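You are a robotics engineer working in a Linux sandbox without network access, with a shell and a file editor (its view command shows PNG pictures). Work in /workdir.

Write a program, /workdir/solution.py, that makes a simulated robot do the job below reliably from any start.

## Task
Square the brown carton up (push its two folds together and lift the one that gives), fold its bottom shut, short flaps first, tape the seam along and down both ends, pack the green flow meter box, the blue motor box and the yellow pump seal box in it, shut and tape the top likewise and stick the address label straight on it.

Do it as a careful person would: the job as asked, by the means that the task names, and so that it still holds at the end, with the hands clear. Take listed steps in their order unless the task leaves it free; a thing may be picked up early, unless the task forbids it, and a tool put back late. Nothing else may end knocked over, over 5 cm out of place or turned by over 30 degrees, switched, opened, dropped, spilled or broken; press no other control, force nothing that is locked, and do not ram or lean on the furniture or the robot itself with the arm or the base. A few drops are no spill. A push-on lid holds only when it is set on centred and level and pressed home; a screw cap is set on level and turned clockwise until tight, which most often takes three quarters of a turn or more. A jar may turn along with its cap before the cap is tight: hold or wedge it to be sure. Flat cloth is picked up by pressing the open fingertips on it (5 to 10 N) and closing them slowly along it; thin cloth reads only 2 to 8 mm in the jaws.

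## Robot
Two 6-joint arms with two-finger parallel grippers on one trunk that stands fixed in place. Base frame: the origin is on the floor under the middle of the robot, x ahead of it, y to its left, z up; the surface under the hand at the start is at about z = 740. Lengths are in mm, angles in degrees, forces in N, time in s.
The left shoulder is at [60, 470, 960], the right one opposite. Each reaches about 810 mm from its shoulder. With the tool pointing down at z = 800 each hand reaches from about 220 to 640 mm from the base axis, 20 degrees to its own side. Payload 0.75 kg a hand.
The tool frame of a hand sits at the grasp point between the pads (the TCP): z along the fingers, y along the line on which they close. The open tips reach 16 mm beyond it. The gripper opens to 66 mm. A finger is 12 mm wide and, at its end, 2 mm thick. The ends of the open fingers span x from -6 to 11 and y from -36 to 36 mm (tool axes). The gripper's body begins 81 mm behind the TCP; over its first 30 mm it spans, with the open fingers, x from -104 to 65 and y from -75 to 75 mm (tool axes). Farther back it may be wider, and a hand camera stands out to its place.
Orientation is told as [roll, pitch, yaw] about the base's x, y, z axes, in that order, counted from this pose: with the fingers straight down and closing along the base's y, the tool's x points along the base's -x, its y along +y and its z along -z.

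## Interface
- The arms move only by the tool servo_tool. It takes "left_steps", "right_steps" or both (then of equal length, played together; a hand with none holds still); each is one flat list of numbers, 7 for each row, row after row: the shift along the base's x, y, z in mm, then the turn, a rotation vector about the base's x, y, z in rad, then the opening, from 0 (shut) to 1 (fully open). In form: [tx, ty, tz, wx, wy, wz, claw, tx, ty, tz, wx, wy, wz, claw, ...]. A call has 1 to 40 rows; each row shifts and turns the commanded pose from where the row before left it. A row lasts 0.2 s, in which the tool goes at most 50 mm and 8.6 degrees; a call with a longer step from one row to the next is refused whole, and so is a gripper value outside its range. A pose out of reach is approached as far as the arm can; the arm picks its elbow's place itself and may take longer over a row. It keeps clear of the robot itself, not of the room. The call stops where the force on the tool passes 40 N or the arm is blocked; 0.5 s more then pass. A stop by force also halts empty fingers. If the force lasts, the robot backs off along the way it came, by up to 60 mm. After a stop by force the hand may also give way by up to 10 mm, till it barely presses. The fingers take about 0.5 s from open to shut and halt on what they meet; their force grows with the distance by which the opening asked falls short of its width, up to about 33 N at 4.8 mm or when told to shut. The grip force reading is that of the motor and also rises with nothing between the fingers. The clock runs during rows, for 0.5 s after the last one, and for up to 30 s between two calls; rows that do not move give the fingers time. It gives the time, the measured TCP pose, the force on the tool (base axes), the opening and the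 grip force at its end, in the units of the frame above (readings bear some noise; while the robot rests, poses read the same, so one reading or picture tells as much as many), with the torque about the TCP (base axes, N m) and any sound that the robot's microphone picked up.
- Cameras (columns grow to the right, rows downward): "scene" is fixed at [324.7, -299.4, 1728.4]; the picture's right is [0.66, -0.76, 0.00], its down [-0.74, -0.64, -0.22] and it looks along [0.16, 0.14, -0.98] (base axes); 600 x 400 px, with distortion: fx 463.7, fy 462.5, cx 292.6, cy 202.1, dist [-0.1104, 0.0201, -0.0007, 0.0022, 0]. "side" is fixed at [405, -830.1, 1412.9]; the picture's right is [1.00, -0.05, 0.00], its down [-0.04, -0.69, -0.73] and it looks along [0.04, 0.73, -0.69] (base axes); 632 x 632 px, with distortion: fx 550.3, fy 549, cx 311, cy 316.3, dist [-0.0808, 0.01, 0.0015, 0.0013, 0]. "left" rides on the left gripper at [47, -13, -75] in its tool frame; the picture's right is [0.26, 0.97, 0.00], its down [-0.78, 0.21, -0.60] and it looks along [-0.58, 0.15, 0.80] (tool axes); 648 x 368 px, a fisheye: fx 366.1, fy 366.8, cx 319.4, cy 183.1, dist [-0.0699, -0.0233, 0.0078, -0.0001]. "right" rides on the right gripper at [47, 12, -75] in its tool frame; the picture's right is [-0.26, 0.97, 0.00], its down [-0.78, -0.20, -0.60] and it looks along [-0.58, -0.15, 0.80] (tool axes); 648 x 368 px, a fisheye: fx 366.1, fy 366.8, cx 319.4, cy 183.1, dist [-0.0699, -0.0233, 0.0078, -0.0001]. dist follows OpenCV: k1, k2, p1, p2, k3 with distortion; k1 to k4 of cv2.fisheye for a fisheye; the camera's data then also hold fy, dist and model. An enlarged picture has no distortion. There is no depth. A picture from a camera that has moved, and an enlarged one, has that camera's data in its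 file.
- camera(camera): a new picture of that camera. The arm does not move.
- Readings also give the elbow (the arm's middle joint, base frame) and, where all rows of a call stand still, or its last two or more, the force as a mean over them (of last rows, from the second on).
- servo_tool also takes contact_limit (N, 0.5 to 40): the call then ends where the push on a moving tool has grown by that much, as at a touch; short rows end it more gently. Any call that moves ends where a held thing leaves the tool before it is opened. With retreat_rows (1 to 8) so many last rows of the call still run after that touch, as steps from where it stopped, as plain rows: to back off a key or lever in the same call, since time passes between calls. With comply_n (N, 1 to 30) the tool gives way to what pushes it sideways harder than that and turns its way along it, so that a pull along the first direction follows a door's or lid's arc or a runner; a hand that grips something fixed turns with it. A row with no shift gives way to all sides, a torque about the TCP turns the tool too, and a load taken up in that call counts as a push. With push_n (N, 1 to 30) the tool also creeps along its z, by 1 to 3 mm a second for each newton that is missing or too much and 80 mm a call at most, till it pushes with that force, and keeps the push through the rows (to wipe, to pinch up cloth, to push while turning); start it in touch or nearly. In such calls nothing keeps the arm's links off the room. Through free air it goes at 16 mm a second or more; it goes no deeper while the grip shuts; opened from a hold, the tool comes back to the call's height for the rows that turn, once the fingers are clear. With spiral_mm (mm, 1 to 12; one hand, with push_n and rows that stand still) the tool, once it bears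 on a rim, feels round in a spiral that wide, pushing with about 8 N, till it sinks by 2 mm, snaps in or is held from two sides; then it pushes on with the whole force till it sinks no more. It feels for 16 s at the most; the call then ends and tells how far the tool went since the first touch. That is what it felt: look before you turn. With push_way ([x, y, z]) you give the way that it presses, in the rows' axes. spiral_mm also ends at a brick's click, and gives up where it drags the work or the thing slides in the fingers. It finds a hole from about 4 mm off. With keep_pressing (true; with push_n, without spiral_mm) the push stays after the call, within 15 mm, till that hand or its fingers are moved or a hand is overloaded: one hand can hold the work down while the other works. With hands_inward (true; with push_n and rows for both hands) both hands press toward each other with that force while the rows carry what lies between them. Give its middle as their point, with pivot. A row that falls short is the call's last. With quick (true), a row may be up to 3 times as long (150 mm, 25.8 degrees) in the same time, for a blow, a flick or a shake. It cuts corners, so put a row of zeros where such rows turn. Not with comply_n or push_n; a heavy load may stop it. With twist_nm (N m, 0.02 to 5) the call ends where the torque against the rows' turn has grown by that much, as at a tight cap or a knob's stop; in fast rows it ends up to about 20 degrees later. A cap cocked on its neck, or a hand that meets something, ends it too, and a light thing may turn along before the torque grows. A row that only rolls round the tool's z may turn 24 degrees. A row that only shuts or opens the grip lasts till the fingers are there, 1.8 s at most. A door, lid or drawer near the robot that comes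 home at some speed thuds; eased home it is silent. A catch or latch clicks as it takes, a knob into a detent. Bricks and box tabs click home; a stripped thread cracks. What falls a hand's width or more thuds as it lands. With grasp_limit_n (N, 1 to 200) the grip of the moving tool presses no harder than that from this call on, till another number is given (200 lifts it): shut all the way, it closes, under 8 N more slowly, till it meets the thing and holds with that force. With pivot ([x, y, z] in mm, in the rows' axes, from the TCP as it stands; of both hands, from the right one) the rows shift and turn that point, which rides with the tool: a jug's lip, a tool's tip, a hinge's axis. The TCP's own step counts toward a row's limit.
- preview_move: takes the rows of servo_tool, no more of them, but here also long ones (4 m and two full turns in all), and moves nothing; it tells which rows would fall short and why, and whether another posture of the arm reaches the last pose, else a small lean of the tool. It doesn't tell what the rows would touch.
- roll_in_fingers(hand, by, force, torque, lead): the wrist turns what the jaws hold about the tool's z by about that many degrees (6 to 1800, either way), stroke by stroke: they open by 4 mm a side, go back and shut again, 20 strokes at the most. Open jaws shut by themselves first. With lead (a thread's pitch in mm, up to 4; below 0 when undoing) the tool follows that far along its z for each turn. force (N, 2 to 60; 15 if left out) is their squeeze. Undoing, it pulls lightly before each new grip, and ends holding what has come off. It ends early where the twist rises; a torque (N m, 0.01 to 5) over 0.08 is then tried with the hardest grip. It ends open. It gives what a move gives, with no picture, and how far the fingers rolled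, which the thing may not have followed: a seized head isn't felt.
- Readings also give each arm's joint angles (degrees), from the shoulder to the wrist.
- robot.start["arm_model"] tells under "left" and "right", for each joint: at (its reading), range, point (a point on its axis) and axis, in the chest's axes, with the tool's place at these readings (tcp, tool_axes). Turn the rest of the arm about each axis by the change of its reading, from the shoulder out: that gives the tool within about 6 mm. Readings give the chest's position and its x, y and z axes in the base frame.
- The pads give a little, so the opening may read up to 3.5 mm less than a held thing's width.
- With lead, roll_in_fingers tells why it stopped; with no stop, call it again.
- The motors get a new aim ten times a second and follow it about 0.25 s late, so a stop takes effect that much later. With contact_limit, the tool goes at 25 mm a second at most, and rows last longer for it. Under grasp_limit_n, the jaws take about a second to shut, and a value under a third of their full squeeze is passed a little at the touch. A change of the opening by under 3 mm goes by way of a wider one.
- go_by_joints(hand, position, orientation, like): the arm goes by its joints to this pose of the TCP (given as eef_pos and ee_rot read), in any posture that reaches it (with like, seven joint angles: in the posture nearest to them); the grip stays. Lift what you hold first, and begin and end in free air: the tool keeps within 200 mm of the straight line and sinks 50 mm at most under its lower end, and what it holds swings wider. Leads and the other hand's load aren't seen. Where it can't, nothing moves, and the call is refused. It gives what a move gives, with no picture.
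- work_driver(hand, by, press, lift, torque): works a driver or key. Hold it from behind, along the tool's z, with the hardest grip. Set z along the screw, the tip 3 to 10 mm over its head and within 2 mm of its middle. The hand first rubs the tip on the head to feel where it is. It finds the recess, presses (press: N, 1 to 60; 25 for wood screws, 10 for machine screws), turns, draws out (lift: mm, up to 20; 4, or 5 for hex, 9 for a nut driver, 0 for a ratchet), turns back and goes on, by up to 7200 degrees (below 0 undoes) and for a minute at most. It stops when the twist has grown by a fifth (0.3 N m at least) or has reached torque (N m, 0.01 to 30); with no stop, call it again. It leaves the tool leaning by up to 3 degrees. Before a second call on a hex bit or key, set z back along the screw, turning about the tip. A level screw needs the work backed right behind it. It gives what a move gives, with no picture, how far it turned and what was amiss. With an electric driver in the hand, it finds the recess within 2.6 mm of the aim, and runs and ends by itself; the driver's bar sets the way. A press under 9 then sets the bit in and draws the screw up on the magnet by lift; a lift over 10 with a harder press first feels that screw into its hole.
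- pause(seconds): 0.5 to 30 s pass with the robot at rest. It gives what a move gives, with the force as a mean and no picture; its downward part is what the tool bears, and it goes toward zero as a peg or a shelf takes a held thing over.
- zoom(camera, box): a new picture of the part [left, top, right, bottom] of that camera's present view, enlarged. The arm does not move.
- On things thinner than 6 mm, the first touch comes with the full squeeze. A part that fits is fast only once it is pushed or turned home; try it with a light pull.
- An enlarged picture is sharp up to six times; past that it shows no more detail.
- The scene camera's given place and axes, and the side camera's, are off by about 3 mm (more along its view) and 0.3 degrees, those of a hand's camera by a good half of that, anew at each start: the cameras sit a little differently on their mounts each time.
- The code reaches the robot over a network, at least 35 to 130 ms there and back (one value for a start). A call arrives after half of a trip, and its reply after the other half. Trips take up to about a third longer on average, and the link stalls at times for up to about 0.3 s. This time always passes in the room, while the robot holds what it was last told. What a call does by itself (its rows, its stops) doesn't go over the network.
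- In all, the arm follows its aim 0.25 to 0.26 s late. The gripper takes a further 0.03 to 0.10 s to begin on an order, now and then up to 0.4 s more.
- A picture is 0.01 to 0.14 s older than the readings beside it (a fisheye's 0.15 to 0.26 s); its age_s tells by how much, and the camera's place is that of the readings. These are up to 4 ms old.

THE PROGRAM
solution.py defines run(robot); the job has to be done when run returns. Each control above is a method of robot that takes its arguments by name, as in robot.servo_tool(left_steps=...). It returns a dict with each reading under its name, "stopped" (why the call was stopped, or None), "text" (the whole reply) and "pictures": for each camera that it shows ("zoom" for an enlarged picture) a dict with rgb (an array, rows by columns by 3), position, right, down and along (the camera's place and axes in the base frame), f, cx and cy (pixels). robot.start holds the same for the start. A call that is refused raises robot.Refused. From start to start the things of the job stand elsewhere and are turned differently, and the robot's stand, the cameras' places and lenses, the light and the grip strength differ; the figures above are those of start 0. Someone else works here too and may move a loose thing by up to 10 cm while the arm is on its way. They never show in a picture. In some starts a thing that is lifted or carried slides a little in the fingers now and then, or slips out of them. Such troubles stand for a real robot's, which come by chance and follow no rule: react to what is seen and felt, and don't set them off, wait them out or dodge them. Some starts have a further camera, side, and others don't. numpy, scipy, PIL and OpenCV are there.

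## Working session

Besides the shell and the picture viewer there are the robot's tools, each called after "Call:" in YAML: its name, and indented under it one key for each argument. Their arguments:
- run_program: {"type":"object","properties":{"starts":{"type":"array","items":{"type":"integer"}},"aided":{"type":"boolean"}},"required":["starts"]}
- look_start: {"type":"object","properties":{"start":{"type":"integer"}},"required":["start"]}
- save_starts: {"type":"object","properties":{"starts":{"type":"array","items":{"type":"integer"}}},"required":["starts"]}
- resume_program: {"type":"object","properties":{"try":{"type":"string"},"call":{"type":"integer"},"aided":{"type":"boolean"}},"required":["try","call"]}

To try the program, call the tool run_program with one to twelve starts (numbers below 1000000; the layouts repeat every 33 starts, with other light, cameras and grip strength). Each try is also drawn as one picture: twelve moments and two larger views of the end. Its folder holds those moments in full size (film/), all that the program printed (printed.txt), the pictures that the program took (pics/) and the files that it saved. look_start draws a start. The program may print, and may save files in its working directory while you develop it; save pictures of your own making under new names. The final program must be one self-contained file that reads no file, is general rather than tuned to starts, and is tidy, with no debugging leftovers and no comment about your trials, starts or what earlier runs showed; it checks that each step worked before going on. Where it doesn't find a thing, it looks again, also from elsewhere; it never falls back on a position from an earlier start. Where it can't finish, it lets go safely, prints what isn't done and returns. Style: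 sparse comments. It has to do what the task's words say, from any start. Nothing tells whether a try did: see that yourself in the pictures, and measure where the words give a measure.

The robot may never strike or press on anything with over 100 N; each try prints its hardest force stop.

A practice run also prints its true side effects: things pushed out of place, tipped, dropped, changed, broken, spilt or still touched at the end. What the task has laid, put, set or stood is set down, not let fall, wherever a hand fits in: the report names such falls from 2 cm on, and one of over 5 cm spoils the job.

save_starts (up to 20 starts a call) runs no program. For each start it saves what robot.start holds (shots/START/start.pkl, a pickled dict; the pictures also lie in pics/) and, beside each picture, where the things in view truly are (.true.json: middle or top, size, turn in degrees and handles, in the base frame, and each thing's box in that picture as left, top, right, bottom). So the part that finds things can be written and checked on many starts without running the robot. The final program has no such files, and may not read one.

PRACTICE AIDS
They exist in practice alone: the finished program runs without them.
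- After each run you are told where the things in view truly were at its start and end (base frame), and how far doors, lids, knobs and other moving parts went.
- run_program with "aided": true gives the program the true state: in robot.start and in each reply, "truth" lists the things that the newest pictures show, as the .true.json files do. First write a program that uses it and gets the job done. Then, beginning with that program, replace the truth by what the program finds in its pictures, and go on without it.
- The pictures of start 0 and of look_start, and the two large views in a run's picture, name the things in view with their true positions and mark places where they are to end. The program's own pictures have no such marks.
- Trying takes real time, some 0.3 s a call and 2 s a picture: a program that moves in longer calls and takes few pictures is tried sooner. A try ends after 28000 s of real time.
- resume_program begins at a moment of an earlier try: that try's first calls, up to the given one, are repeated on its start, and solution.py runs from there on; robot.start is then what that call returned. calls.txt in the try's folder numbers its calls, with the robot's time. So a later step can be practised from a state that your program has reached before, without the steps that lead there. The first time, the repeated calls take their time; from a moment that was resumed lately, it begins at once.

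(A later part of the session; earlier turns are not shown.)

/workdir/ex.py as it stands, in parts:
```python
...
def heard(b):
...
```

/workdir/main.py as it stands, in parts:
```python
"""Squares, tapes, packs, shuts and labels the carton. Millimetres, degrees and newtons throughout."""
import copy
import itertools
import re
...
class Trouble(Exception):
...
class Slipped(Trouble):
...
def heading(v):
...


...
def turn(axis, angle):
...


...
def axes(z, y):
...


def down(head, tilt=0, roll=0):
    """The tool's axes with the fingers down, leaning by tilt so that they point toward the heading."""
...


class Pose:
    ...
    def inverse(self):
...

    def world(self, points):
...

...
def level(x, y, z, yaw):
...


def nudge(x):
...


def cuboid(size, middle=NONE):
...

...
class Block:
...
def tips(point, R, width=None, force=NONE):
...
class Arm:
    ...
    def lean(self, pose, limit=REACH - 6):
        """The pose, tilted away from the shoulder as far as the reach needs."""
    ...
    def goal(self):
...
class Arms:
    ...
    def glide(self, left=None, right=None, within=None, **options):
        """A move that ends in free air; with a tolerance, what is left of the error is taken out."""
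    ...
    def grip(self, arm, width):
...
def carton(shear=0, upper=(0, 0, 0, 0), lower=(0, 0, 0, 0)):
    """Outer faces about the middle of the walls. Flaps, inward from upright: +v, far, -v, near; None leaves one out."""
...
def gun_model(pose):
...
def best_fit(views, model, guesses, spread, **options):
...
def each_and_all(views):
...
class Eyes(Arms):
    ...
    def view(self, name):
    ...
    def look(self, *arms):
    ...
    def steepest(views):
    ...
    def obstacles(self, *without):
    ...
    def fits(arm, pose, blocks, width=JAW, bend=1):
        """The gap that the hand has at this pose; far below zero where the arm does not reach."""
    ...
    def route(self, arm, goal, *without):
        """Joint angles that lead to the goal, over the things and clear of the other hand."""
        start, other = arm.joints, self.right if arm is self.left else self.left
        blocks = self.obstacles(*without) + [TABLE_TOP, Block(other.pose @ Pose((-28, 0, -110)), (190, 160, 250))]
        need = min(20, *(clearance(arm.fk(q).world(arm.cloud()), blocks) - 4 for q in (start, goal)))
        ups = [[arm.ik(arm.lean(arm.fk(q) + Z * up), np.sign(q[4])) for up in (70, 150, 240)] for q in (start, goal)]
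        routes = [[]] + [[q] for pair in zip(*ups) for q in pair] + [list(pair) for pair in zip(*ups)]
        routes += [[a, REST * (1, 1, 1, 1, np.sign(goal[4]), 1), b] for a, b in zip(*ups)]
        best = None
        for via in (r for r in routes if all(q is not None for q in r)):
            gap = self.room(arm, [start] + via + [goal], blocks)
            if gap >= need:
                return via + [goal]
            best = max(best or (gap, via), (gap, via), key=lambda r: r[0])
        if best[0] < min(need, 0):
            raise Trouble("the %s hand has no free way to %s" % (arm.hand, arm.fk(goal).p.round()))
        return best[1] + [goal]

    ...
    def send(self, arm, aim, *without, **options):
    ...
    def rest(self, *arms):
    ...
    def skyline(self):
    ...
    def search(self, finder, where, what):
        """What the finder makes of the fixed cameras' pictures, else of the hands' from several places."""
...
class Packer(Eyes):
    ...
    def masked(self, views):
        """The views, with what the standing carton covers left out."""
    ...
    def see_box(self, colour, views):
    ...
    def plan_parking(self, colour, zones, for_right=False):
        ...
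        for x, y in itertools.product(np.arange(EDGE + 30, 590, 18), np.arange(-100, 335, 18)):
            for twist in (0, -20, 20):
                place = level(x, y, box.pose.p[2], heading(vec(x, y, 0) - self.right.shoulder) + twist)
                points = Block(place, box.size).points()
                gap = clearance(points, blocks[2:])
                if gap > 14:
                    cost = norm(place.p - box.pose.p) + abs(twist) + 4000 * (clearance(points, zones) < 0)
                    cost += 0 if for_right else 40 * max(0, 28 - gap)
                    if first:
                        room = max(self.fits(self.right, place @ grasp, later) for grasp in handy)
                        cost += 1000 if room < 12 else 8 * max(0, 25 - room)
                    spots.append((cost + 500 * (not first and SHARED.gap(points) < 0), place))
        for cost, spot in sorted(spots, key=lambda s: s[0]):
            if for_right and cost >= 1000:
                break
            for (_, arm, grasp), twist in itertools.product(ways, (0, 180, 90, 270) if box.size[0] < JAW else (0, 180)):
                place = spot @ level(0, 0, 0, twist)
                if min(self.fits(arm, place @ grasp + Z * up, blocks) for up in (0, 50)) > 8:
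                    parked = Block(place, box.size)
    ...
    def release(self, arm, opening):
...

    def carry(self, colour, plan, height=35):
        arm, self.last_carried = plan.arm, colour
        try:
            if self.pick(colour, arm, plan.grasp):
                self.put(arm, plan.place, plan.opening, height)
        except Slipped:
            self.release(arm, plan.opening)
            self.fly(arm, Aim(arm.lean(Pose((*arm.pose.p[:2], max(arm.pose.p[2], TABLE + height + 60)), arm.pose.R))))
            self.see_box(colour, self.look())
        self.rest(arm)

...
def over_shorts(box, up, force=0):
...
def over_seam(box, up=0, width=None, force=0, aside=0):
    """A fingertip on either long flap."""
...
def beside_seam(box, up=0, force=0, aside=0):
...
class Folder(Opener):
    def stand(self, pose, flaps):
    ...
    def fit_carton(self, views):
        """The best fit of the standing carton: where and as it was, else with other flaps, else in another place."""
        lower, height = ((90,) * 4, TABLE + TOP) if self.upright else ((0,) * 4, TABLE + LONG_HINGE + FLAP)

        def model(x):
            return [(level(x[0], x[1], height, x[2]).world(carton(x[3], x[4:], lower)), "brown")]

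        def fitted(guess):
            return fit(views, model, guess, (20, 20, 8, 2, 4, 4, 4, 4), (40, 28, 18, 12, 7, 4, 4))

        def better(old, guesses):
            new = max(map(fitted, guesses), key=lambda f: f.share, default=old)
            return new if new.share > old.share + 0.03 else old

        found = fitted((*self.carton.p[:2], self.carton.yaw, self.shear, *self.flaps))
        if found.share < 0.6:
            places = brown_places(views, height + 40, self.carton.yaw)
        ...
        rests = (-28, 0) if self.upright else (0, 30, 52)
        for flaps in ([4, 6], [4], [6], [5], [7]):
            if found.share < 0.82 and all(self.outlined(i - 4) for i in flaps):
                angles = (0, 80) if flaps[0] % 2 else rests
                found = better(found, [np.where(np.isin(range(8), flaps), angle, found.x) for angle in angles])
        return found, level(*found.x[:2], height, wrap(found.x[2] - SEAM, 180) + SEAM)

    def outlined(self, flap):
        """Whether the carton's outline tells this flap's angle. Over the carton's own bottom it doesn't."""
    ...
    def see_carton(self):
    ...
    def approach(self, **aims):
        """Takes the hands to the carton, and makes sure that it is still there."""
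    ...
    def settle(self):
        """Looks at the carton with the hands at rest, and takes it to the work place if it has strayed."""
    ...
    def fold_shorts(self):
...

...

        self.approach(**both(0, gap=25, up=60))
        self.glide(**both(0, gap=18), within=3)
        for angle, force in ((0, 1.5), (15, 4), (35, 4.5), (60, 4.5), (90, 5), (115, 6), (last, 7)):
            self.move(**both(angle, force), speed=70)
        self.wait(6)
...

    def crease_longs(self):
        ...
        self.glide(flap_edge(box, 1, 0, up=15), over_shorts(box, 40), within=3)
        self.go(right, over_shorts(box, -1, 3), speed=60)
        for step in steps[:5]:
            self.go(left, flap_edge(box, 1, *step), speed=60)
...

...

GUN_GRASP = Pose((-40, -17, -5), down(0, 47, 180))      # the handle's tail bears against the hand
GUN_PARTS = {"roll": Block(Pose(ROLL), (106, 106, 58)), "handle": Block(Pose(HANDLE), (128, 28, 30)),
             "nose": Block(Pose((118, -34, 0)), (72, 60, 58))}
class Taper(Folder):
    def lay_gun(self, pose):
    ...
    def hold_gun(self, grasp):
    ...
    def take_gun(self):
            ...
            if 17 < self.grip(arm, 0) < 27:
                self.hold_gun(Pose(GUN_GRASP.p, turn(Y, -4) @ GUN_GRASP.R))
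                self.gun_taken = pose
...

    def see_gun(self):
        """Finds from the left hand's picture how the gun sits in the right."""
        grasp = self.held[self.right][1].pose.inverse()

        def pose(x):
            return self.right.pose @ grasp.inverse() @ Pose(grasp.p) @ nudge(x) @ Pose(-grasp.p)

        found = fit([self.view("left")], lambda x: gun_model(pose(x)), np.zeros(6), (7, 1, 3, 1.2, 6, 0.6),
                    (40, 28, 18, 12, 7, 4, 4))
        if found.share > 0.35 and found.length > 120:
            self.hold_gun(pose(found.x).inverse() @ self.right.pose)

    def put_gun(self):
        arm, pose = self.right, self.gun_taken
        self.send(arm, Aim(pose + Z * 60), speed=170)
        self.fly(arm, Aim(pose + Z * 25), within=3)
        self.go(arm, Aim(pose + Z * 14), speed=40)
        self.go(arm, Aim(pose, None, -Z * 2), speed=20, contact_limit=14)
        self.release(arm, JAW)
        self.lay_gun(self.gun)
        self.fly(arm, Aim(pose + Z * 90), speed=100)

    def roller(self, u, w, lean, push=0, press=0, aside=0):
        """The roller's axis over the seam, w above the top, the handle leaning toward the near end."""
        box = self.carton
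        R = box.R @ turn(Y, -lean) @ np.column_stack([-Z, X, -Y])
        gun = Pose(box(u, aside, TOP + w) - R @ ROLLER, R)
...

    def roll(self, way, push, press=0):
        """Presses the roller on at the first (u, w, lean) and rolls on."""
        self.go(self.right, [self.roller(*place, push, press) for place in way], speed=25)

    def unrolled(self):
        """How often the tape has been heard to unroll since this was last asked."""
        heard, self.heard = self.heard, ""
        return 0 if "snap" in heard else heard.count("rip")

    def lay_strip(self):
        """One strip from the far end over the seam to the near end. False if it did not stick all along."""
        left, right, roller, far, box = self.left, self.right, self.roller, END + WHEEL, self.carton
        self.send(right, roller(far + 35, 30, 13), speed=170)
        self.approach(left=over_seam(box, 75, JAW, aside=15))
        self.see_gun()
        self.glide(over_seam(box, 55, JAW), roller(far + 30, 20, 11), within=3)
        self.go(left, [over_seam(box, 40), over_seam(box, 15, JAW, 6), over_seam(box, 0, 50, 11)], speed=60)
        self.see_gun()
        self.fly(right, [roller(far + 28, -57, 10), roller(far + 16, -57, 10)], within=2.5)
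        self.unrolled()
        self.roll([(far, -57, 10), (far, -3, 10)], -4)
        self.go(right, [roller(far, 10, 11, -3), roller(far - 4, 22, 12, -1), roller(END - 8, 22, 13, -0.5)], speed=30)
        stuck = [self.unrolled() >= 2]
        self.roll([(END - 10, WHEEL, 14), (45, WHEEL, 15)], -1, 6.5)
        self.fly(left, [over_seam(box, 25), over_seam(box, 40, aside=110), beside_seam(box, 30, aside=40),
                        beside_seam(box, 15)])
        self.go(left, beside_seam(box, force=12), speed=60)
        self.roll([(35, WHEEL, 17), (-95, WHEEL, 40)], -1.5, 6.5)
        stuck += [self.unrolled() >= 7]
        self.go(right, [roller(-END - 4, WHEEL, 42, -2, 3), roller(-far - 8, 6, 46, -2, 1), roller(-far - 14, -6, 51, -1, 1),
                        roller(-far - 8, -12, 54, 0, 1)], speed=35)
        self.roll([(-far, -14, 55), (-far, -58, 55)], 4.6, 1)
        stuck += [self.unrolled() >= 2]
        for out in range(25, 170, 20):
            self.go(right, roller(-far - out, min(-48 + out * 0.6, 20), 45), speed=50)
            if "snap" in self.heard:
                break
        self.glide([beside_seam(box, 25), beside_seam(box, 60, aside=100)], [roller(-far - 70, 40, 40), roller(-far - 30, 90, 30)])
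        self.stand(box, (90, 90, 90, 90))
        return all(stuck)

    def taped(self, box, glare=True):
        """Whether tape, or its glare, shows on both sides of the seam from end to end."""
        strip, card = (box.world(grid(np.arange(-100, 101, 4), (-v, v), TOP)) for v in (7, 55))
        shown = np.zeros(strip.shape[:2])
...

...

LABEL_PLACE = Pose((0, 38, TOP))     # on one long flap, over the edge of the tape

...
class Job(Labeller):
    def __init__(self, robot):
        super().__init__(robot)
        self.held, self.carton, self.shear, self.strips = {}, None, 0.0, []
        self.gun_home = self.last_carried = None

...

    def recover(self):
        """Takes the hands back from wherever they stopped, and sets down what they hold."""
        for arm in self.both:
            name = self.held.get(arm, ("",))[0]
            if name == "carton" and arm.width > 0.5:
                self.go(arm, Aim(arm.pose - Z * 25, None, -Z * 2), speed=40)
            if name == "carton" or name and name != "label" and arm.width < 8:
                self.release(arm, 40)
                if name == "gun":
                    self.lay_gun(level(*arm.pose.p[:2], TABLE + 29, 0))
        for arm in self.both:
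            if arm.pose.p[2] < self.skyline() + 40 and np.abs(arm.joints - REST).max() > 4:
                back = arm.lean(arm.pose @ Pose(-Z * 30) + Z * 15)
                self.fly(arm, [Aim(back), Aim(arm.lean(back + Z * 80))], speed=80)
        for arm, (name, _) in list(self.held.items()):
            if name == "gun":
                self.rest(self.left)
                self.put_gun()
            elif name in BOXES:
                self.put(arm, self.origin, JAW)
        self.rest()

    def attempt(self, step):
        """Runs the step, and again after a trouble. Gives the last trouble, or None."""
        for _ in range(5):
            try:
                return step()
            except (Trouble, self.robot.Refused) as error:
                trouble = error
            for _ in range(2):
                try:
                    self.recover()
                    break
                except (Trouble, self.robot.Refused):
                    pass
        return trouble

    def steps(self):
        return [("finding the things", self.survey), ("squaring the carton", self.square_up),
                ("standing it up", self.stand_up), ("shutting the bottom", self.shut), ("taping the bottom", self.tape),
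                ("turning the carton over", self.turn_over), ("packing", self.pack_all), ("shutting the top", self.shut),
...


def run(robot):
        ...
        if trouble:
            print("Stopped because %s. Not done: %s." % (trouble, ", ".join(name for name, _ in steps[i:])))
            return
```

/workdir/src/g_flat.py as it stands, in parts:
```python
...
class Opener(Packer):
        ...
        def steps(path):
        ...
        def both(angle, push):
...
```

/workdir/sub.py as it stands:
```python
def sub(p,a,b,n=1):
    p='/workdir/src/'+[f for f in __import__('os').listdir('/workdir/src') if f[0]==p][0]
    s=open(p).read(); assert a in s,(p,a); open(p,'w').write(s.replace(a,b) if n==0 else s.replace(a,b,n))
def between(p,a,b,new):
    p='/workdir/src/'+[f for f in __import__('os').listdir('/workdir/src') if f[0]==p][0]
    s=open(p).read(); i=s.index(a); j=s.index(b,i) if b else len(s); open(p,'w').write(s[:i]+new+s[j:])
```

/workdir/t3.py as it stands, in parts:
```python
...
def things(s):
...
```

View /workdir/v/a.png

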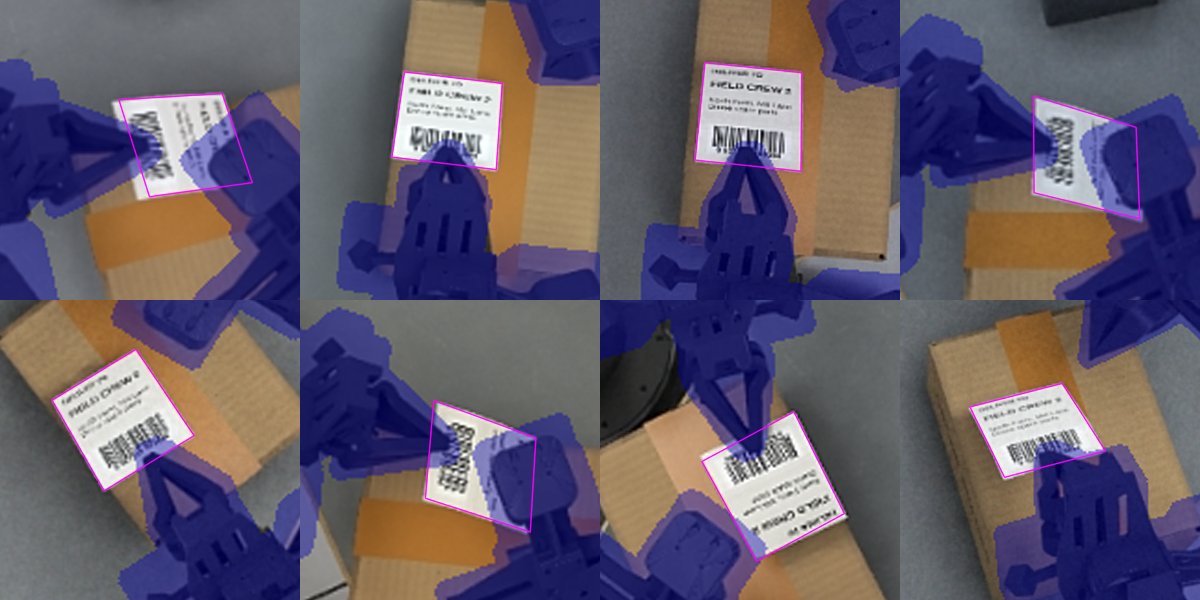

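```bash
cd /workdir; cat > ed1.py <<'E'
from sub import *
# flaps: only those that were pushed may have moved inward
sub('h','''            if found.share < 0.82 and all(self.outlined(i - 4) for i in flaps):
                angles = (0, 80) if flaps[0] % 2 else rests
''','''            pushed = ("short" if flaps[0] % 2 else "long") in self.pushed
            if found.share < 0.82 and (pushed or self.upright) and all(self.outlined(i - 4) for i in flaps):
                angles = (0, 80) if flaps[0] % 2 else rests
''')
sub('h','''        self.glide(**both(0, gap=18), within=3)
        for angle, force''','''        self.glide(**both(0, gap=18), within=3)
        self.pushed.add("short")
        for angle, force''')
sub('h','''        self.go(right, over_shorts(box, -1, 3), speed=60)
''','''        self.pushed.add("long")
        self.go(right, over_shorts(box, -1, 3), speed=60)
''')
sub('k','''self.held, self.carton, self.shear, self.strips = {}, None, 0.0, []''','''self.held, self.carton, self.shear, self.pushed, self.strips = {}, None, 0.0, set(), []''')
# boxes
sub('f','''    def carry(self, colour, plan, height=35):''','''    def lose(self, arm, opening):
        """Notes that what the hand held now lies somewhere under it."""
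        name, load = self.held[arm]
        if name in BOXES:
            self.things[name] = Block(level(*arm.pose.p[:2], TABLE + load.size[2] / 2, 0), load.size)
        self.release(arm, opening)

    def carry(self, colour, plan, height=35):''')
sub('f','''            self.release(arm, plan.opening)
            self.fly(arm, Aim(arm.lean(Pose((*arm.pose.p[:2], max(arm.pose.p[2], TABLE + height + 60)), arm.pose.R))))
            self.see_box(colour, self.look())
        self.rest(arm)''','''            self.lose(arm, plan.opening)
            self.fly(arm, Aim(arm.lean(Pose((*arm.pose.p[:2], max(arm.pose.p[2], TABLE + height + 60)), arm.pose.R))))
        self.rest(arm)''')
sub('f','''                    if first:
                        room''','''                    if first:
                        cost += 3 * max(0, EDGE + 66 - x)
                        room''')
sub('e','''for up in (70, 150, 240)]''','''for up in (70, 130, 185, 240)]''')
# tape
between('i','    def see_gun(self):','    def put_gun','''    def see_gun(self):
        """Finds from the left hand's picture how the gun sits in the right, and how far it has slid along its handle."""
        views, grasp = self.masked([self.view("left")]), self.held[self.right][1].pose.inverse()

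        def pose(x):
            return self.right.pose @ grasp.inverse() @ Pose(grasp.p) @ nudge(x) @ Pose(-grasp.p)

        for slides, share in (([0], 0.45), (range(0, 130, 20), 0.35)):
            found = best_fit(views, lambda x: gun_model(pose(x)), [X6 * slide for slide in slides], (7, 1, 3, 1.2, 6, 0.6),
                             spans=(40, 28, 18, 12, 7, 4, 4))
            if found.share > share and found.length > 100:
                self.hold_gun(pose(found.x).inverse() @ self.right.pose)
                break
        return GUN_GRASP.p[0] - self.held[self.right][1].pose.inverse().p[0]

    def regrip_gun(self):
        """Stands the gun on its roller beyond the far end, and runs the fingers down its handle."""
        arm, place = self.right, (END + WHEEL + 35, TABLE + WHEEL - TOP - self.carton.p[2], 12)
        self.go(arm, [self.roller(place[0], place[1] + 12, 12), self.roller(*place, 0, 2)], speed=50)
        self.grip(arm, 28)
        self.hold_gun(GUN_HOLD)
        self.go(arm, self.roller(*place, 0, 3), speed=50)
        if not 17 < self.grip(arm, 0) < 27:
            raise Slipped("the tape gun slipped out of the fingers")

''')
sub('i','X6 * slide','np.r_[slide, np.zeros(5)]')
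sub('i','''self.hold_gun(Pose(GUN_GRASP.p, turn(Y, -4) @ GUN_GRASP.R))''','''self.hold_gun(GUN_HOLD)''')
sub('i','''GUN_PARTS = {''','''GUN_HOLD = Pose(GUN_GRASP.p, turn(Y, -4) @ GUN_GRASP.R)
GUN_PARTS = {''')
between('i','    def unrolled(self):','    def taped(','''    def unrolled(self):
        """How often the tape has been heard to unroll since this was last asked, counted anew after each snap."""
        heard, self.heard = self.heard, ""
        return [piece.count("rip") for piece in heard.split("snap")]

    def start_strip(self):
        """Rolls the tape up the far end, while the left hand holds the long flaps down."""
        left, right, roller, far, box = self.left, self.right, self.roller, END + WHEEL, self.carton
        self.send(right, roller(far + 35, 30, 13), speed=170)
        self.approach(left=over_seam(box, 75, JAW, aside=15))
        self.see_gun()
        self.glide(over_seam(box, 55, JAW), roller(far + 30, 20, 11), within=3)
        self.go(left, [over_seam(box, 40), over_seam(box, 15, JAW, 6), over_seam(box, 0, 50, 11)], speed=60)
        for _ in range(4):
            if self.see_gun() < 25:
                self.fly(right, [roller(far + 28, -DOWN, 10), roller(far + 16, -DOWN, 10)], within=2.5)
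            if self.see_gun() < 25:
                self.unrolled()
                self.roll([(far, -DOWN, 10), (far, -3, 10)], -4, aside=-2)
                if self.unrolled()[-1]:
                    return
            else:
                self.regrip_gun()
            self.fly(right, [Aim(right.goal + box.u * 20), roller(far + 30, 20, 11)], within=3)
        raise Trouble("the tape does not stick")

    def lay_strip(self):
        """One strip from the far end over the seam to the near end. False if it did not stick all along."""
        left, right, roller, far, box = self.left, self.right, self.roller, END + WHEEL, self.carton
        self.start_strip()
        self.go(right, [roller(far, 10, 11, -3), roller(far - 4, 22, 12, -1), roller(END - 8, 22, 13, -0.5)], speed=30)
        self.roll([(END - 10, WHEEL, 14), (45, WHEEL, 15)], -1, 6.5, aside=2)
        self.fly(left, [over_seam(box, 25), over_seam(box, 40, aside=110), beside_seam(box, 30, aside=40),
                        beside_seam(box, 15)])
        self.go(left, beside_seam(box, force=12), speed=60)
        self.roll([(35, WHEEL, 17), (-95, WHEEL, 40)], -1.5, 6.5, aside=3)
        self.go(right, [roller(-END - 4, WHEEL, 42, -2, 3), roller(-far - 8, 6, 46, -2, 1), roller(-far - 14, -8, 51, -1, 1),
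                        roller(-far - 8, -19, 54, 0, 1)], speed=35)
        stuck = min(self.unrolled()) >= 7
        self.roll([(-far, -21, 55), (-far, 2 - DOWN, 55)], 4.6, 1, aside=4)
        stuck &= self.unrolled()[0] > 0 and right.pose.p[2] - right.goal.p[2] < 15
        for out in range(25, 170, 20):
            self.go(right, roller(-far - out, min(-46 + out * 0.6, 20), 45), speed=50)
            if self.heard.rfind("snap") > self.heard.rfind("rip"):
                break
        self.glide([beside_seam(box, 25), beside_seam(box, 60, aside=100)], [roller(-far - 70, 40, 40), roller(-far - 30, 90, 30)])
        self.stand(box, (90, 90, 90, 90))
        return stuck

''')
sub('i','''    def roll(self, way, push, press=0):''','''    def roll(self, way, push, press=0, aside=0):''')
sub('i','''[self.roller(*place, push, press) for place in way]''','''[self.roller(*place, push, press, aside) for place in way]''')
sub('i','''GUN_GRASP = Pose''','''DOWN = 54.0                                             # how far the tape runs down the ends
GUN_GRASP = Pose''')
# label
between('j','LABEL_PLACE',None,'''LABEL_PLACE = Pose((3, 30, TOP))
PINCH = Pose((15 - LABEL[0] / 2, 0, 0))     # where the fingertips hold the label


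def label_pinch(place, hold, out=0, up=0, width=None, tilt=22):
    """Fingers above and below the label's near end; hold gives their turn from its length and which is on top."""
    way = turn(Z, hold[0]) @ place.u
    return tips(place(*PINCH.p) + Z * up - way * out, axes(way * cos(tilt) - Z * sin(tilt), Z * hold[1]), width)


def dab(place, u, v, up=0, force=0, width=0):
    R = down(place.yaw + 90, 22) if width else down(place.yaw + 116, 36)
    return tips(place(u, v, 3 + up), R, width, -Z * force)


class Labeller(Taper):
    def lay_label(self, pose):
        self.label = pose
        self.things["label"] = Block(pose, (*LABEL, 4))
        self.things["feeder"] = Block(pose @ Pose((33, 0, -37.5)), (120, 122, 75))

    def find_label(self):
        self.lay_label(self.search(lambda views: find_label(self.masked(views)), self.label.p, "the label"))

    def label_hold(self):
        """The way to pinch the label that leaves the hand most room, at the feeder and over the carton."""
        def room(hold):
            taking = [label_pinch(self.label, hold, *at) for at in ((0, 0), (45, 4), (85, 25), (85, 110))]
            laying = [label_pinch(self.carton @ LABEL_PLACE, hold, 0, up, tilt=30) for up in (8, 90)]
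            return min(14, *(self.fits(self.left, aim.pose, self.obstacles("label", "feeder", *also), 26)
                             for aims, also in ((taking, []), (laying, ["carton"])) for aim in aims))

        return max(itertools.product((0, -12, 12, -24, 24, -36, -48, -60, -72), (1, -1)), key=room)

    def take_label(self):
        left = self.left
        self.find_label()
        label, hold = self.label, self.label_hold()
        self.send(left, label_pinch(label, hold, 45, 4, 26))
        self.fly(left, label_pinch(label, hold, 30, 4), within=2)
        self.go(left, label_pinch(label, hold), speed=40)
        self.grip(left, 0)
        del self.things["label"]
        self.held[left] = "label", hold
        self.go(left, [label_pinch(label, hold, 20, 6), label_pinch(label, hold, 85, 25)], speed=40)
        self.fly(left, label_pinch(label, hold, 85, 110))

    def label_in_hand(self, hold):
        """How the label is shifted and turned about the pinch, or None if the fingers are empty."""
        pinch = level(*self.left.tip, heading(self.left.pose.w) - hold[0])

        def model(x):
            pose = pinch @ level(x[0], x[1], 0, x[2]) @ Pose(NONE, turn(Y, x[3])) @ PINCH.inverse()
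            return [(pose.world(cuboid((*LABEL, 0))[:1]), "white")]

        views = self.look()
        for guesses in ([(0, 0, 0, 39)], [(u, 0, yaw, 39) for u in (0, 10) for yaw in (-30, -15, 15, 30)]):
            found = best_fit(views, model, guesses, (6, 8, 10, 4))
            if found.share > 0.55 and found.length > 140:
                return level(*found.x[:2], 0, found.x[2] * (abs(found.x[2]) > 6))
        return None

    def lay_on(self, place, hold, shift):
        """Lowers the label's free end on the carton; the right hand pins it while the left lets go."""
        left, right = self.both
        held = place @ PINCH @ shift.inverse() @ PINCH.inverse()

        def pinch(*at):
            return label_pinch(held, hold, *at, tilt=30)

        self.approach(right=dab(place, 30, -60, 70))
        self.fly(left, pinch(-12, 55), within=2)
        self.go(left, [pinch(-10, 42), pinch(-3, 22), pinch(0, 8)], speed=35)
        self.fly(right, [dab(place, 25, 0, 50), dab(place, 25, 0, 20)], within=3)
        self.go(right, [dab(place, 25, 0), dab(place, 25, 0, 0, 5)], speed=40)
        self.go(left, pinch(0, 11, 10))
        self.release(left, 10)
        self.go(left, pinch(30, 14), speed=30)
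        self.fly(left, pinch(70, 50))
        self.fly(right, dab(place, 25, 0, 30))

    def stuck_label(self):
        """The label's pose on the carton, or None."""
        views = self.steepest(self.look())
        found = best_fit(views, label_model, [(*self.carton(0, v, TOP), self.carton.yaw + yaw) for v in (30, 0)
                                              for yaw in (0, -25, 25)], (15, 15, 0.5, 10))
        return level(*found.x) if found.share > 0.6 and found.length > 200 else None

    def smooth(self, place):
        for width, v in ((22, 0), (22, 26), (JAW, 26), (JAW, 0), (JAW, -26), (22, -26)):
            self.fly(self.right, dab(place, 0, v, 18, 0, width))
            self.go(self.right, [dab(place, 0, v, 0, 0, width), dab(place, 0, v, 0, 6, width)], speed=40)
            self.fly(self.right, dab(place, 0, v, 18, 0, width))
        self.fly(self.right, dab(place, 0, 0, 80, 0, 22))

    def stick_label(self):
        left = self.left
        for _ in range(4):
            if left not in self.held:
                self.settle()
                label = self.stuck_label()
                if label:
                    self.send(self.right, dab(label, 0, 0, 60, 0, 22))
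                    self.smooth(label)
                    self.rest()
                    return
                self.take_label()
            hold = self.held[left][1]
            self.send(left, label_pinch(self.carton @ LABEL_PLACE, hold, 0, 90, tilt=30))
            self.see_carton()
            shift = self.label_in_hand(hold)
            if shift:
                self.lay_on(self.carton @ LABEL_PLACE, hold, shift)
            else:
                self.release(left, 26)
        raise Trouble("the label does not get on the carton")
''')
# job
between('k','    def recover(self):','    def steps(self):','''    def recover(self):
        """Takes the hands back from wherever they stopped, and sets down what they hold."""
        for arm, (name, _) in list(self.held.items()):
            if name == "carton" and arm.width > 0.5:
                self.go(arm, Aim(arm.pose - Z * 25, None, -Z * 2), speed=40)
            if name == "carton" or name != "label" and arm.width < 8:
                self.lose(arm, 40)
                if name == "gun":
                    self.lay_gun(level(*arm.pose.p[:2], TABLE + 29, 0))
        for arm in self.both:
            if arm.pose.p[2] < self.skyline() + 40 and np.abs(arm.joints - REST).max() > 4:
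                back = arm.lean(arm.pose @ Pose(-Z * 30) + Z * 15)
                self.fly(arm, [Aim(back), Aim(arm.lean(back + Z * 80))], speed=80)
        for arm in self.both + self.both[:1]:
            with contextlib.suppress(Trouble):
                if arm not in self.held:
                    self.rest(arm)
        for arm, (name, _) in list(self.held.items()):
            if name == "gun":
                self.put_gun()
            elif name in BOXES:
                self.put(arm, self.origin, JAW)
        self.rest()

    def give_up(self):
        if self.held.get(self.left, [""])[0] == "label":
            self.send(self.left, label_pinch(self.label, self.held[self.left][1], 10, 40))
            self.go(self.left, label_pinch(self.label, self.held[self.left][1], 10, 8), speed=40)
            self.release(self.left, 26)
        self.recover()

    def attempt(self, step):
        """Runs the step, and again after a trouble. Gives the last trouble, or None."""
        for _ in range(5):
            try:
                return step()
            except Exception as error:
                trouble = error
            for _ in range(2):
                with contextlib.suppress(Exception):
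                    self.recover()
                    break
        return trouble

''')
sub('k','''            print("Stopped because %s. Not done: %s." % (trouble, ", ".join(name for name, _ in steps[i:])))
''','''            with contextlib.suppress(Exception):
                job.give_up()
            print("Stopped: %s. Not done: %s." % (trouble, ", ".join(name for name, _ in steps[i:])))
''')
sub('a','import copy\n','import contextlib\nimport copy\n')
E
./py ed1.py && ./mk && cat src/g_flat.py | sed -n 76,261p
```

```text
        gaps = [self.flat_room(base), self.fits(self.left, left_fold(base, -14).pose, blocks, 0),
                self.fits(self.left, left_fold(base, 14).pose, blocks, 0),
                self.fits(self.right, right_fold(base, FLAT, 12).pose, blocks, 0),
                self.fits(self.right, cradle(base, 16, 25).pose, blocks),
                self.fits(self.right, flap_pinch(lying(base, 90), 90), blocks, 0)]
        away = norm((base.p[:2] - (420, -150)) * (1, 0.5)) + 3 * abs(base.yaw + 90)
        return away + 10 * sum(max(0, 14 - gap) for gap in gaps)

    def work_block(self, work=None):
        return Block((work or self.work) @ Pose((0, 0, 92)), (2 * LONG + 15, 2 * SHORT + 90, 184))

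    def work_zone(self, work):
        return Block(work @ Pose((15, 5, 0)), (330, 260, 300))

    def crowding(self, work):
        """How badly the standing carton would be placed here."""
        blocks, hands = self.fixtures(), squeeze(work + Z * TOP, 184, 2 * PIVOT, gap=25)
        gaps = [self.work_zone(work).gap(block.points()) + 14 for block in blocks[2:]]
        gaps += [self.fits(arm, hands[arm.hand].pose, blocks, hands[arm.hand].width) for arm in self.both]
        return norm(work.p[:2] - (400, -120)) + 5 * sum(max(0, 14 - gap) for gap in gaps)

    def choose_places(self):
        places = [level(x, y, TABLE, yaw) for x in range(390, 451, 15) for y in range(-210, 11, 15)
                  for yaw in (-100, -90, -80)]
        self.opening_place = min(places, key=self.unease)
        if self.unease(self.base) < self.unease(self.opening_place) + 35:
            self.opening_place = self.base
        self.work = min((level(x, y, TABLE, SEAM) for x in (385, 400, 415) for y in (-130, -120, -105)),
                        key=self.crowding)

    def drag_path(self):
        """Poses of the flat carton on its way to where it is opened: shifted, turned, shifted."""
        start, end = self.base @ MIDDLE, self.opening_place @ MIDDLE
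        need = min(10, self.flat_room(self.base) - 1, self.flat_room(self.opening_place) - 1)
        paths = [[start, end]] + [[start, level(x, y, TABLE, start.yaw), level(x, y, TABLE, end.yaw), end]
                                  for x in range(340, 461, 30) for y in range(-300, -89, 30)]

        def steps(path):
            poses = path[:1]
            for a, b in zip(path, path[1:]):
                n = int(max(norm(b.p - a.p) / 25, abs(wrap(b.yaw - a.yaw)) / 8)) + 1
                poses += [a.toward(b, t) for t in np.arange(1, n + 1) / n]
            return [pose @ MIDDLE.inverse() for pose in poses]

        def cost(path):
            length = sum(norm(b.p - a.p) for a, b in zip(path, path[1:]))
            return length + 20 * max(0, need - min(map(self.flat_room, steps(path))))

        return steps(min(paths, key=cost))

    def zones(self):
        place = self.opening_place
        return [lying_block(base, 0, 18, 300) for base in self.drag_path()] + [
            Block(place @ Pose((-LONG - 80, NEARER, 0)), (160, 100, 300)), self.work_zone(self.work),
            Block(place, (300, 310, 300))]

    def drag(self):
        """Two hands turn and shift the flat carton. Where the left does not reach it, the right shifts it alone."""
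        def on(arm, spot, width):
            return self.pressing(arm, [base(*spot, 10) for base in path], width, "carton")

        was, path = self.base, self.drag_path()
        ways = dict(left=max((on(self.left, (-75, v), 0) for v in (0, 50, -50, 100, -100)), key=len),
                    right=on(self.right, (205, 0), 0))
        if min(map(len, ways.values())) < min(3, len(path)):
            shift = (self.opening_place @ MIDDLE).p - (was @ MIDDLE).p
            path = [was + shift * t for t in np.linspace(0, 1, 9)]
            path = list(itertools.takewhile(lambda base: self.flat_room(base) > min(5, self.flat_room(was) - 6), path))
            ways = dict(right=on(self.right, (SHORT, 0), JAW))
        count = min(map(len, ways.values()))
        if count < 2:
            raise Trouble("no hand can shift the flat carton")
        self.approach_lying(**{hand: Aim(way[0].pose + Z * 40, way[0].width) for hand, way in ways.items()})
        self.slide({hand: way[:count] for hand, way in ways.items()}, 7)
        self.base = path[count - 1]

    def line_up(self):
        for _ in range(6):
            self.choose_places()
            self.clear_space(self.zones())
            if self.opening_place is self.base:
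                return
            self.drag()
            self.things["carton"] = lying_block(self.base, FLAT)
            self.rest()
            self.see_lying(FLAT)
        if self.unease(self.base) > 250:
            raise Trouble("the flat carton does not come to where it can be opened")

    def pop(self, rise, force):
        """Pushes the two folds together and lifts the right one. False if the carton does not open."""
        base, (left, right) = self.base, self.both
        self.approach_lying(left=left_fold(base, 12, 35), right=right_fold(base, FLAT, 10, 30))
        self.glide(left_fold(base, 9, 12), right_fold(base, FLAT, 7, 5), within=2.5)
        self.move(left_fold(base, 9, 0, -Z * 4), right_fold(base, 0, 7, 1.7, -Z * 4), speed=40)
        rise += right.pose.p[2] - right.goal.p[2]
        aim = right_fold(base, FLAT, 6, rise)
        for _ in range(5):
            self.fly(right, aim, speed=40)
            if abs(right.pose.p[2] - aim.pose.p[2]) < 1:
                break
        self.go(left, left_fold(base, 9, 0, -Z))
        base = base + base.u * (6 + (right.pose.p - aim.pose.p) @ base.u)

        def both(angle, push):
            line = unit(right_fold(base, angle).pose.p - left_fold(base).pose.p)
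            return dict(left=left_fold(base, 0, 0, line * push - Z * 5), right=right_fold(base, angle, 0, rise, -line * push))

        self.go(left, [left_fold(base, 0, 0, base.u * 3 - Z), both(FLAT, 5)["left"]], speed=30)
        self.move(**series([both(FLAT, 6), both(FLAT + 1, 10), both(FLAT + 2, force)]), speed=30)
        span = norm(right.tip - left.tip)
        self.move(**series([both(angle, force) for angle in (7, 12, 20, 30)]), speed=50)
        gives = norm(right.tip - left.tip) < span - 6
        self.move(**series([both(*step) for step in ((42, 10), (55, 8), (42, 5), (30, 3)) * gives + ((20, 2),)]), speed=80)
        self.move(left_fold(base, 0, 0, -Z * 4), [right_fold(base, 12, 8), right_fold(base, 12, 22, 8)], speed=80)
        self.fly(right, right_fold(base, 14, 22, 75))
        self.base = base
        self.see_lying(FLAT, 18)
        return self.angle > 9

    def overbend(self):
        """Leans the walls over as far as they go and holds them there, so that they spring back to square."""
        base, angle = self.base, self.angle
        steps = [a for a in (40, 60, 75, 88) if a > angle + 8]
        if angle < 70 and norm(self.left.tip - left_fold(base).pose(0, 0, TIP)) > 20:
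            self.send(self.left, left_fold(base, 12, 35))
            self.fly(self.left, left_fold(base, 6, 8), within=3)
        self.approach_lying(right=cradle(base, angle, 14, 50))
        if angle < 70:
            self.go(self.left, left_fold(base, 0, 0, base.u * 2 - Z * 5))
        self.fly(self.right, cradle(base, angle, 14, 8), within=3)
        self.go(self.right, [cradle(base, angle, 10), cradle(base, angle, 0, 0, 2, 2)], speed=50)
        for a in steps:
            self.go(self.right, cradle(base, a, 0, 0, 3, np.interp(a, (40, 88), (2, 9))), speed=60)
        if angle < 70:
            away = left_fold(base, 40, 60)
            self.fly(self.left, [away, Aim(away.pose - base.u * 80 + Z * 100)])
        for a in (100, 115, 128, 136):
            self.go(self.right, cradle(base, a, 0, 0, 4, 12), speed=50)
        self.wait(12)
        self.go(self.right, [cradle(base, a, 0, 0, 0, f) for a, f in ((120, 8), (105, 6), (92, 3))], speed=70)
        self.fly(self.right, [cradle(base, 84, 4), cradle(base, 84, 10, 60)], speed=70)
        self.angle = 86
        self.things["carton"] = lying_block(base, self.angle)
        self.rest()
        self.see_lying(86, 60, 20)

    def square_up(self):
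        self.see_lying(FLAT, 18, 60, 86)
        for rise, force in ((0, 15), (-1.5, 19), (1.5, 19), (0, 21)) if self.angle < 9 else ():
            self.see_lying(FLAT)
            self.line_up()
            if self.pop(rise, force):
                break
            self.glide(left_fold(self.base, 20, 60))
            self.rest()
        for _ in range(3):
            if 9 < self.angle < 83:
                self.overbend()
        if self.angle < 78:
            raise Trouble("the carton does not open and stay square")

    def lift_by_flap(self):
        """Takes the lying carton by a bottom flap and stands it on its open top flaps."""
        arm, start = self.right, lying(self.base, self.angle)
        pinch = flap_pinch(start, self.angle)
        self.approach_lying(right=Aim(flap_pinch(start, self.angle, 62, 18) + Z * 6, 40))
        self.fly(arm, Aim(flap_pinch(start, self.angle, 58, 16)), within=3)
        self.go(arm, Aim(pinch), speed=80)
        if not 0.5 < self.grip(arm, 0) < 7:
            self.grip(arm, 40)
            raise Trouble("the right hand missed the carton's flap")
        self.held[arm] = "carton", None
        self.stand(self.work + Z * (LONG_HINGE + FLAP), (0, 0, 0, 0))
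        grasp = start.inverse() @ flap_pinch(start, self.angle, 0, 0)
        end = self.work @ level(0, 0, LONG_HINGE + FLAP, 180)
        corners, swing = carton().reshape(-1, 3), wrap(end.yaw - start.yaw + 90) - 90
        aims = []
        for pitch, share in ((0, 0), (15, 0.02), (30, 0.06), (50, 0.14), (70, 0.24), (90, 0.4), (90, 0.7), (90, 1)):
            R = turn(Z, swing * share) @ self.base.R @ turn(X, 90 - pitch)
            x, y, _ = start.p + (end.p - start.p) * min(1, share * 1.5)
            aims.append(Aim(Pose((x, y, TABLE + 28 - (corners @ R[2]).min()), R) @ grasp))
        self.fly(arm, aims, speed=110)
        self.go(arm, Aim(end @ grasp, None, -Z * 2), speed=50)
        self.release(arm, 30)
        self.fly(arm, [Aim(end @ grasp + Z * 5), Aim(end @ grasp + Z * 85)], speed=100)
```

```bash
cd /workdir; cat > ed2.py <<'E'
from sub import *
between('j','    def stuck_label(self):','    def smooth','''    def stuck_label(self):
        """The label's pose on the carton, or None."""
        guesses = [(*self.carton(0, v, TOP), self.carton.yaw + yaw) for v in (30, 0) for yaw in (0, -25, 25)]
        for views in each_and_all(self.look()):
            found = best_fit(views, label_model, guesses, (15, 15, 0.5, 10))
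            if found.share > 0.6 and found.length > 200:
                return level(*found.x)
        return None

''')
sub('j','''label = self.stuck_label()''','''label = "label" not in self.things and self.stuck_label()''')
E
./py ed2.py; ./mk; cat dry.py; cat py mk
```

```text
from dev import *
import dev
LAY=pickle.load(open('/workdir/lay.pkl','rb'))
def parts(a):
    n=[('rail',(-22,28,-76,76,-110,-78)),('cube',(28,62,-24,24,-96,-74)),('mount',(-114,-60,-27,27,-132,-94)),('arm',(-70,-22,-20,20,-138,-115)),('wrist',(-33,33,-33,33,-230,-110))]
    o={k:Block(a.pose@Pose(np.reshape(v,(3,2)).mean(1)),np.diff(np.reshape(v,(3,2))).ravel()) for k,v in n}; w=a.opening/2
    for z in (4,-20,-44,-66):
        t=min(1,(16-z)/72)
        for sg in(1,-1): o[f'fin{z}{sg}']=Block(a.pose@Pose((0,sg*(w+1+14*t),z)),(12+44*t,2+28*t,24))
    if len(a.carried) and a.weight:
        G=a.pose@a.gunpose; o.update({k:Block(G@p.pose,p.size*(.9,.9,1)) for k,p in GUN_PARTS.items()})
    return o
def hands(a,b):
    A,B=parts(a),parts(b); PA={k:v.points() for k,v in A.items()}; PB={k:v.points() for k,v in B.items()}
    return min((min(A[i].gap(PB[j]),B[j].gap(PA[i])),f':{i[:5]}/{j[:5]}') for i in A for j in B if norm(A[i].pose.p-B[j].pose.p)<200) if any(norm(x.pose.p-y.pose.p)<200 for x in A.values() for y in B.values()) else (99,'')
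main.find_gun=lambda views,near=None:near
SEED=int(os.environ.get('S',0))
class Fake:
    Refused=ValueError
    def __init__(s,k): s.start=pickle.load(open(f'/workdir/shots/{k}/start.pkl','rb'))
class Dry(Job):
    verbose=False
    def setup(s,k):
        s.right.gunpose=GUN_GRASP.inverse(); s.k=k; s.t=0; s.notes=[]; s.lay=LAY[k]; s.picks=''
    def caller(s):
        st=sys._getframe(2)
        while st.f_back and st.f_code.co_name in('move','go','glide','fly','sweep','travel','send','grip','rest','play','hop'): st=st.f_back
        return f'{st.f_code.co_name}:{st.f_lineno}'
    def play(s,tracks,**o):
        n=len(next(iter(tracks.values()))); s.t+=n*.2+.6; worst={}
        for i in range(n):
            for a,t in tracks.items():
                a.command(t[i][0],t[i][2]); a.q=t[i][0]; a.told=a.fk(a.q); a.width=a.opening=t[i][1]
            if i%2 and i<n-1: continue
            for a in tracks:
                P=a.pose.world(a.cloud()); b=s.left if a is s.right else s.right
                G={k:x.gap(P) for k,x in {**s.things,'plat':PLATFORM,'back':BACK,'table':TABLE_TOP}.items() if k!='unknown'}
                
                if norm(a.pose.p-b.pose.p)<450 and os.environ.get('H'):
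                    g,nm=hands(a,b); G['hand'+nm]=g-6
                for k,g in G.items(): worst[a.hand[0]+'-'+k]=min(g,worst.get(a.hand[0]+'-'+k,1e3))
        c=s.caller(); f=c.split(':')[0]
        bad={k:round(g) for k,g in worst.items() if g<2 and not('carton' in k and f not in('pick','take_gun','return_gun','bend_wrist','clear_space','carry','pack','line_up','shut')) and not('table' in k and g>-2.5)
             and not(f in('pick','put','release','slide') and k[2:] in BOXES and (g>-2 or n==2)) and not(f in('take_gun','put_gun','slide_gun') and k[2:] in('handle','table'))}
        if bad: s.notes.append(f'{c} {bad}')
        if s.verbose: print(c,n,*[f'{a.hand[0]} {I(a.pose.p)} q {I(a.q)} |' for a in tracks],bad or '')
        s.heard='snap' if f=='lay_strip' and s.carton.local(s.right.pose(*s.right.nose))[0]<-215 else 'rip'*9
        return True
    def grip(s,a,w):
        super().grip(a,w); f=sys._getframe(1); n=f.f_code.co_name
        if n=='pick': s.picks+=f" {a.hand[0].upper()}{f.f_locals['colour'][0]}{pitch_of(f.f_locals['grasp']):.0f}"
        return {'pick':lambda:girth(f.f_locals['box'],f.f_locals['grasp'])-1.5,'take_gun':lambda:22,'lift_by_flap':lambda:3}.get(n,lambda:w)()
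    def hop(s,a,q): a.q=q; a.told=a.fk(q); a.anchor()
    def wait(s,t): s.t+=t
    def look(s,*a): return []
    def search(s,finder,where,what): return {'the tape gun':getattr(s,'gun',None),'the label':getattr(s,'label',None)}[what]
    def see_box(s,c,v): return s.things[c]
    def see_gun(s,*a): pass
    def see_carton(s,*a,**k): pass
    def fit_carton(s,v): return main.Fit(None,1,1000),s.carton
    def approach_lying(s,**aims): s.travel(**aims)
    def taped(s,b,glare=True): return glare
    def see_lying(s,*angles,arms=()):
        s.angle=18 if angles==(FLAT,18) else s.angle if len(angles)==4 else 87 if 86 in angles else FLAT; s.things['carton']=lying_block(s.base,s.angle)
    def survey(s):
        L=s.lay; s.angle=FLAT; s.rest(); s.base=level(*L['flat'][:2],TABLE,L['flat'][2]); s.see_lying(FLAT); s.things.update(L['boxes'])
        s.lay_gun(L['gun'] or level(470,-620,769,10)); s.lay_label(L['label'])
        s.rng=np.random.default_rng([s.k,SEED])
        for _ in range(50*bool(SEED)):
            c=list(BOXES)[s.rng.integers(3)]; b=s.things[c]; n=Block(level(*(b.pose.p+turn(Z,s.rng.uniform(0,360))@X*s.rng.uniform(30,100)),b.pose.yaw+s.rng.normal()*15),b.size)
            if clearance(n.points(),s.obstacles(c))>8 and n.pose.p[0]>EDGE+20 and n.pose.p[1]<340: s.things[c]=n; break
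    def plan_packing(s,c):
        p=super().plan_packing(c)
        if p: s.picks+=' [%.0f]'%min(s.fits(s.right,p.place@p.grasp+Z*up,s.obstacles(c,'carton')+panels(s.carton,s.flaps),p.opening) for up in(0,25,50))
        return p
    def put(s,a,place,*r):
        s.picks+='>'+I(place.p[:2]).replace(' ',','); c=s.held[a][0]; super().put(a,place,*r)
        if SEED: b=s.things[c]; s.things[c]=Block(level(*(b.pose.p+s.rng.normal(size=3)*(3,3,0)),b.pose.yaw+s.rng.normal()*3),b.size)
    def roll_over(s):
        super().roll_over()
        if SEED: s.stand(level(*(s.carton.p+s.rng.normal(size=3)*(6,6,0)),s.carton.yaw+s.rng.normal()*2),s.flaps)
    def move(s,left=None,right=None,**o):
        for a,w in zip(s.both,(left,right)):
            for x in (w if isinstance(w,list) else [w] if w else []):
                if a.stretch(x.pose)>REACH+10: s.notes.append(f'{s.caller()} {a.hand} stretch {a.stretch(x.pose):.0f}')
        return super().move(left,right,**o)
    def slide(s,w,f):
        s.picks+=' slide'+''.join(h[0] for h in w); super().slide(w,f)
    def dragx(s):
        s.picks+=' drag'; super().drag()
if __name__=='__main__':
    ks=[int(a) for a in sys.argv[1:]] or range(33); Dry.verbose=bool(os.environ.get('V'))
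    for k in ks:
        s=Dry(Fake(k)); s.setup(k); t0=time.time(); end='ok'
        for name,step in s.steps():
            try: step()
            except Trouble as e: end=f'{name}: {e} @ {traceback.extract_tb(e.__traceback__)[1].name}:{[f.lineno for f in traceback.extract_tb(e.__traceback__)[1:4]]}'; break
        op=getattr(s,'opening_place',s.base)
        print(k,f'{s.t:.0f}s',I([*op.p[:2],op.yaw,s.unease(op)]),s.picks[:150],'=>',end); 
        for n in list(dict.fromkeys(s.notes))[:int(os.environ.get('N',8))]: print('     ',n)
#!/bin/bash
PYTHONPATH=/workdir:$PYTHONPATH exec python3 "$@"
#!/bin/bash
cd /workdir; cat src/*.py > main.py; python3 -m pyflakes main.py 2>/dev/null || python3 -c "import ast;ast.parse(open('main.py').read())"
```

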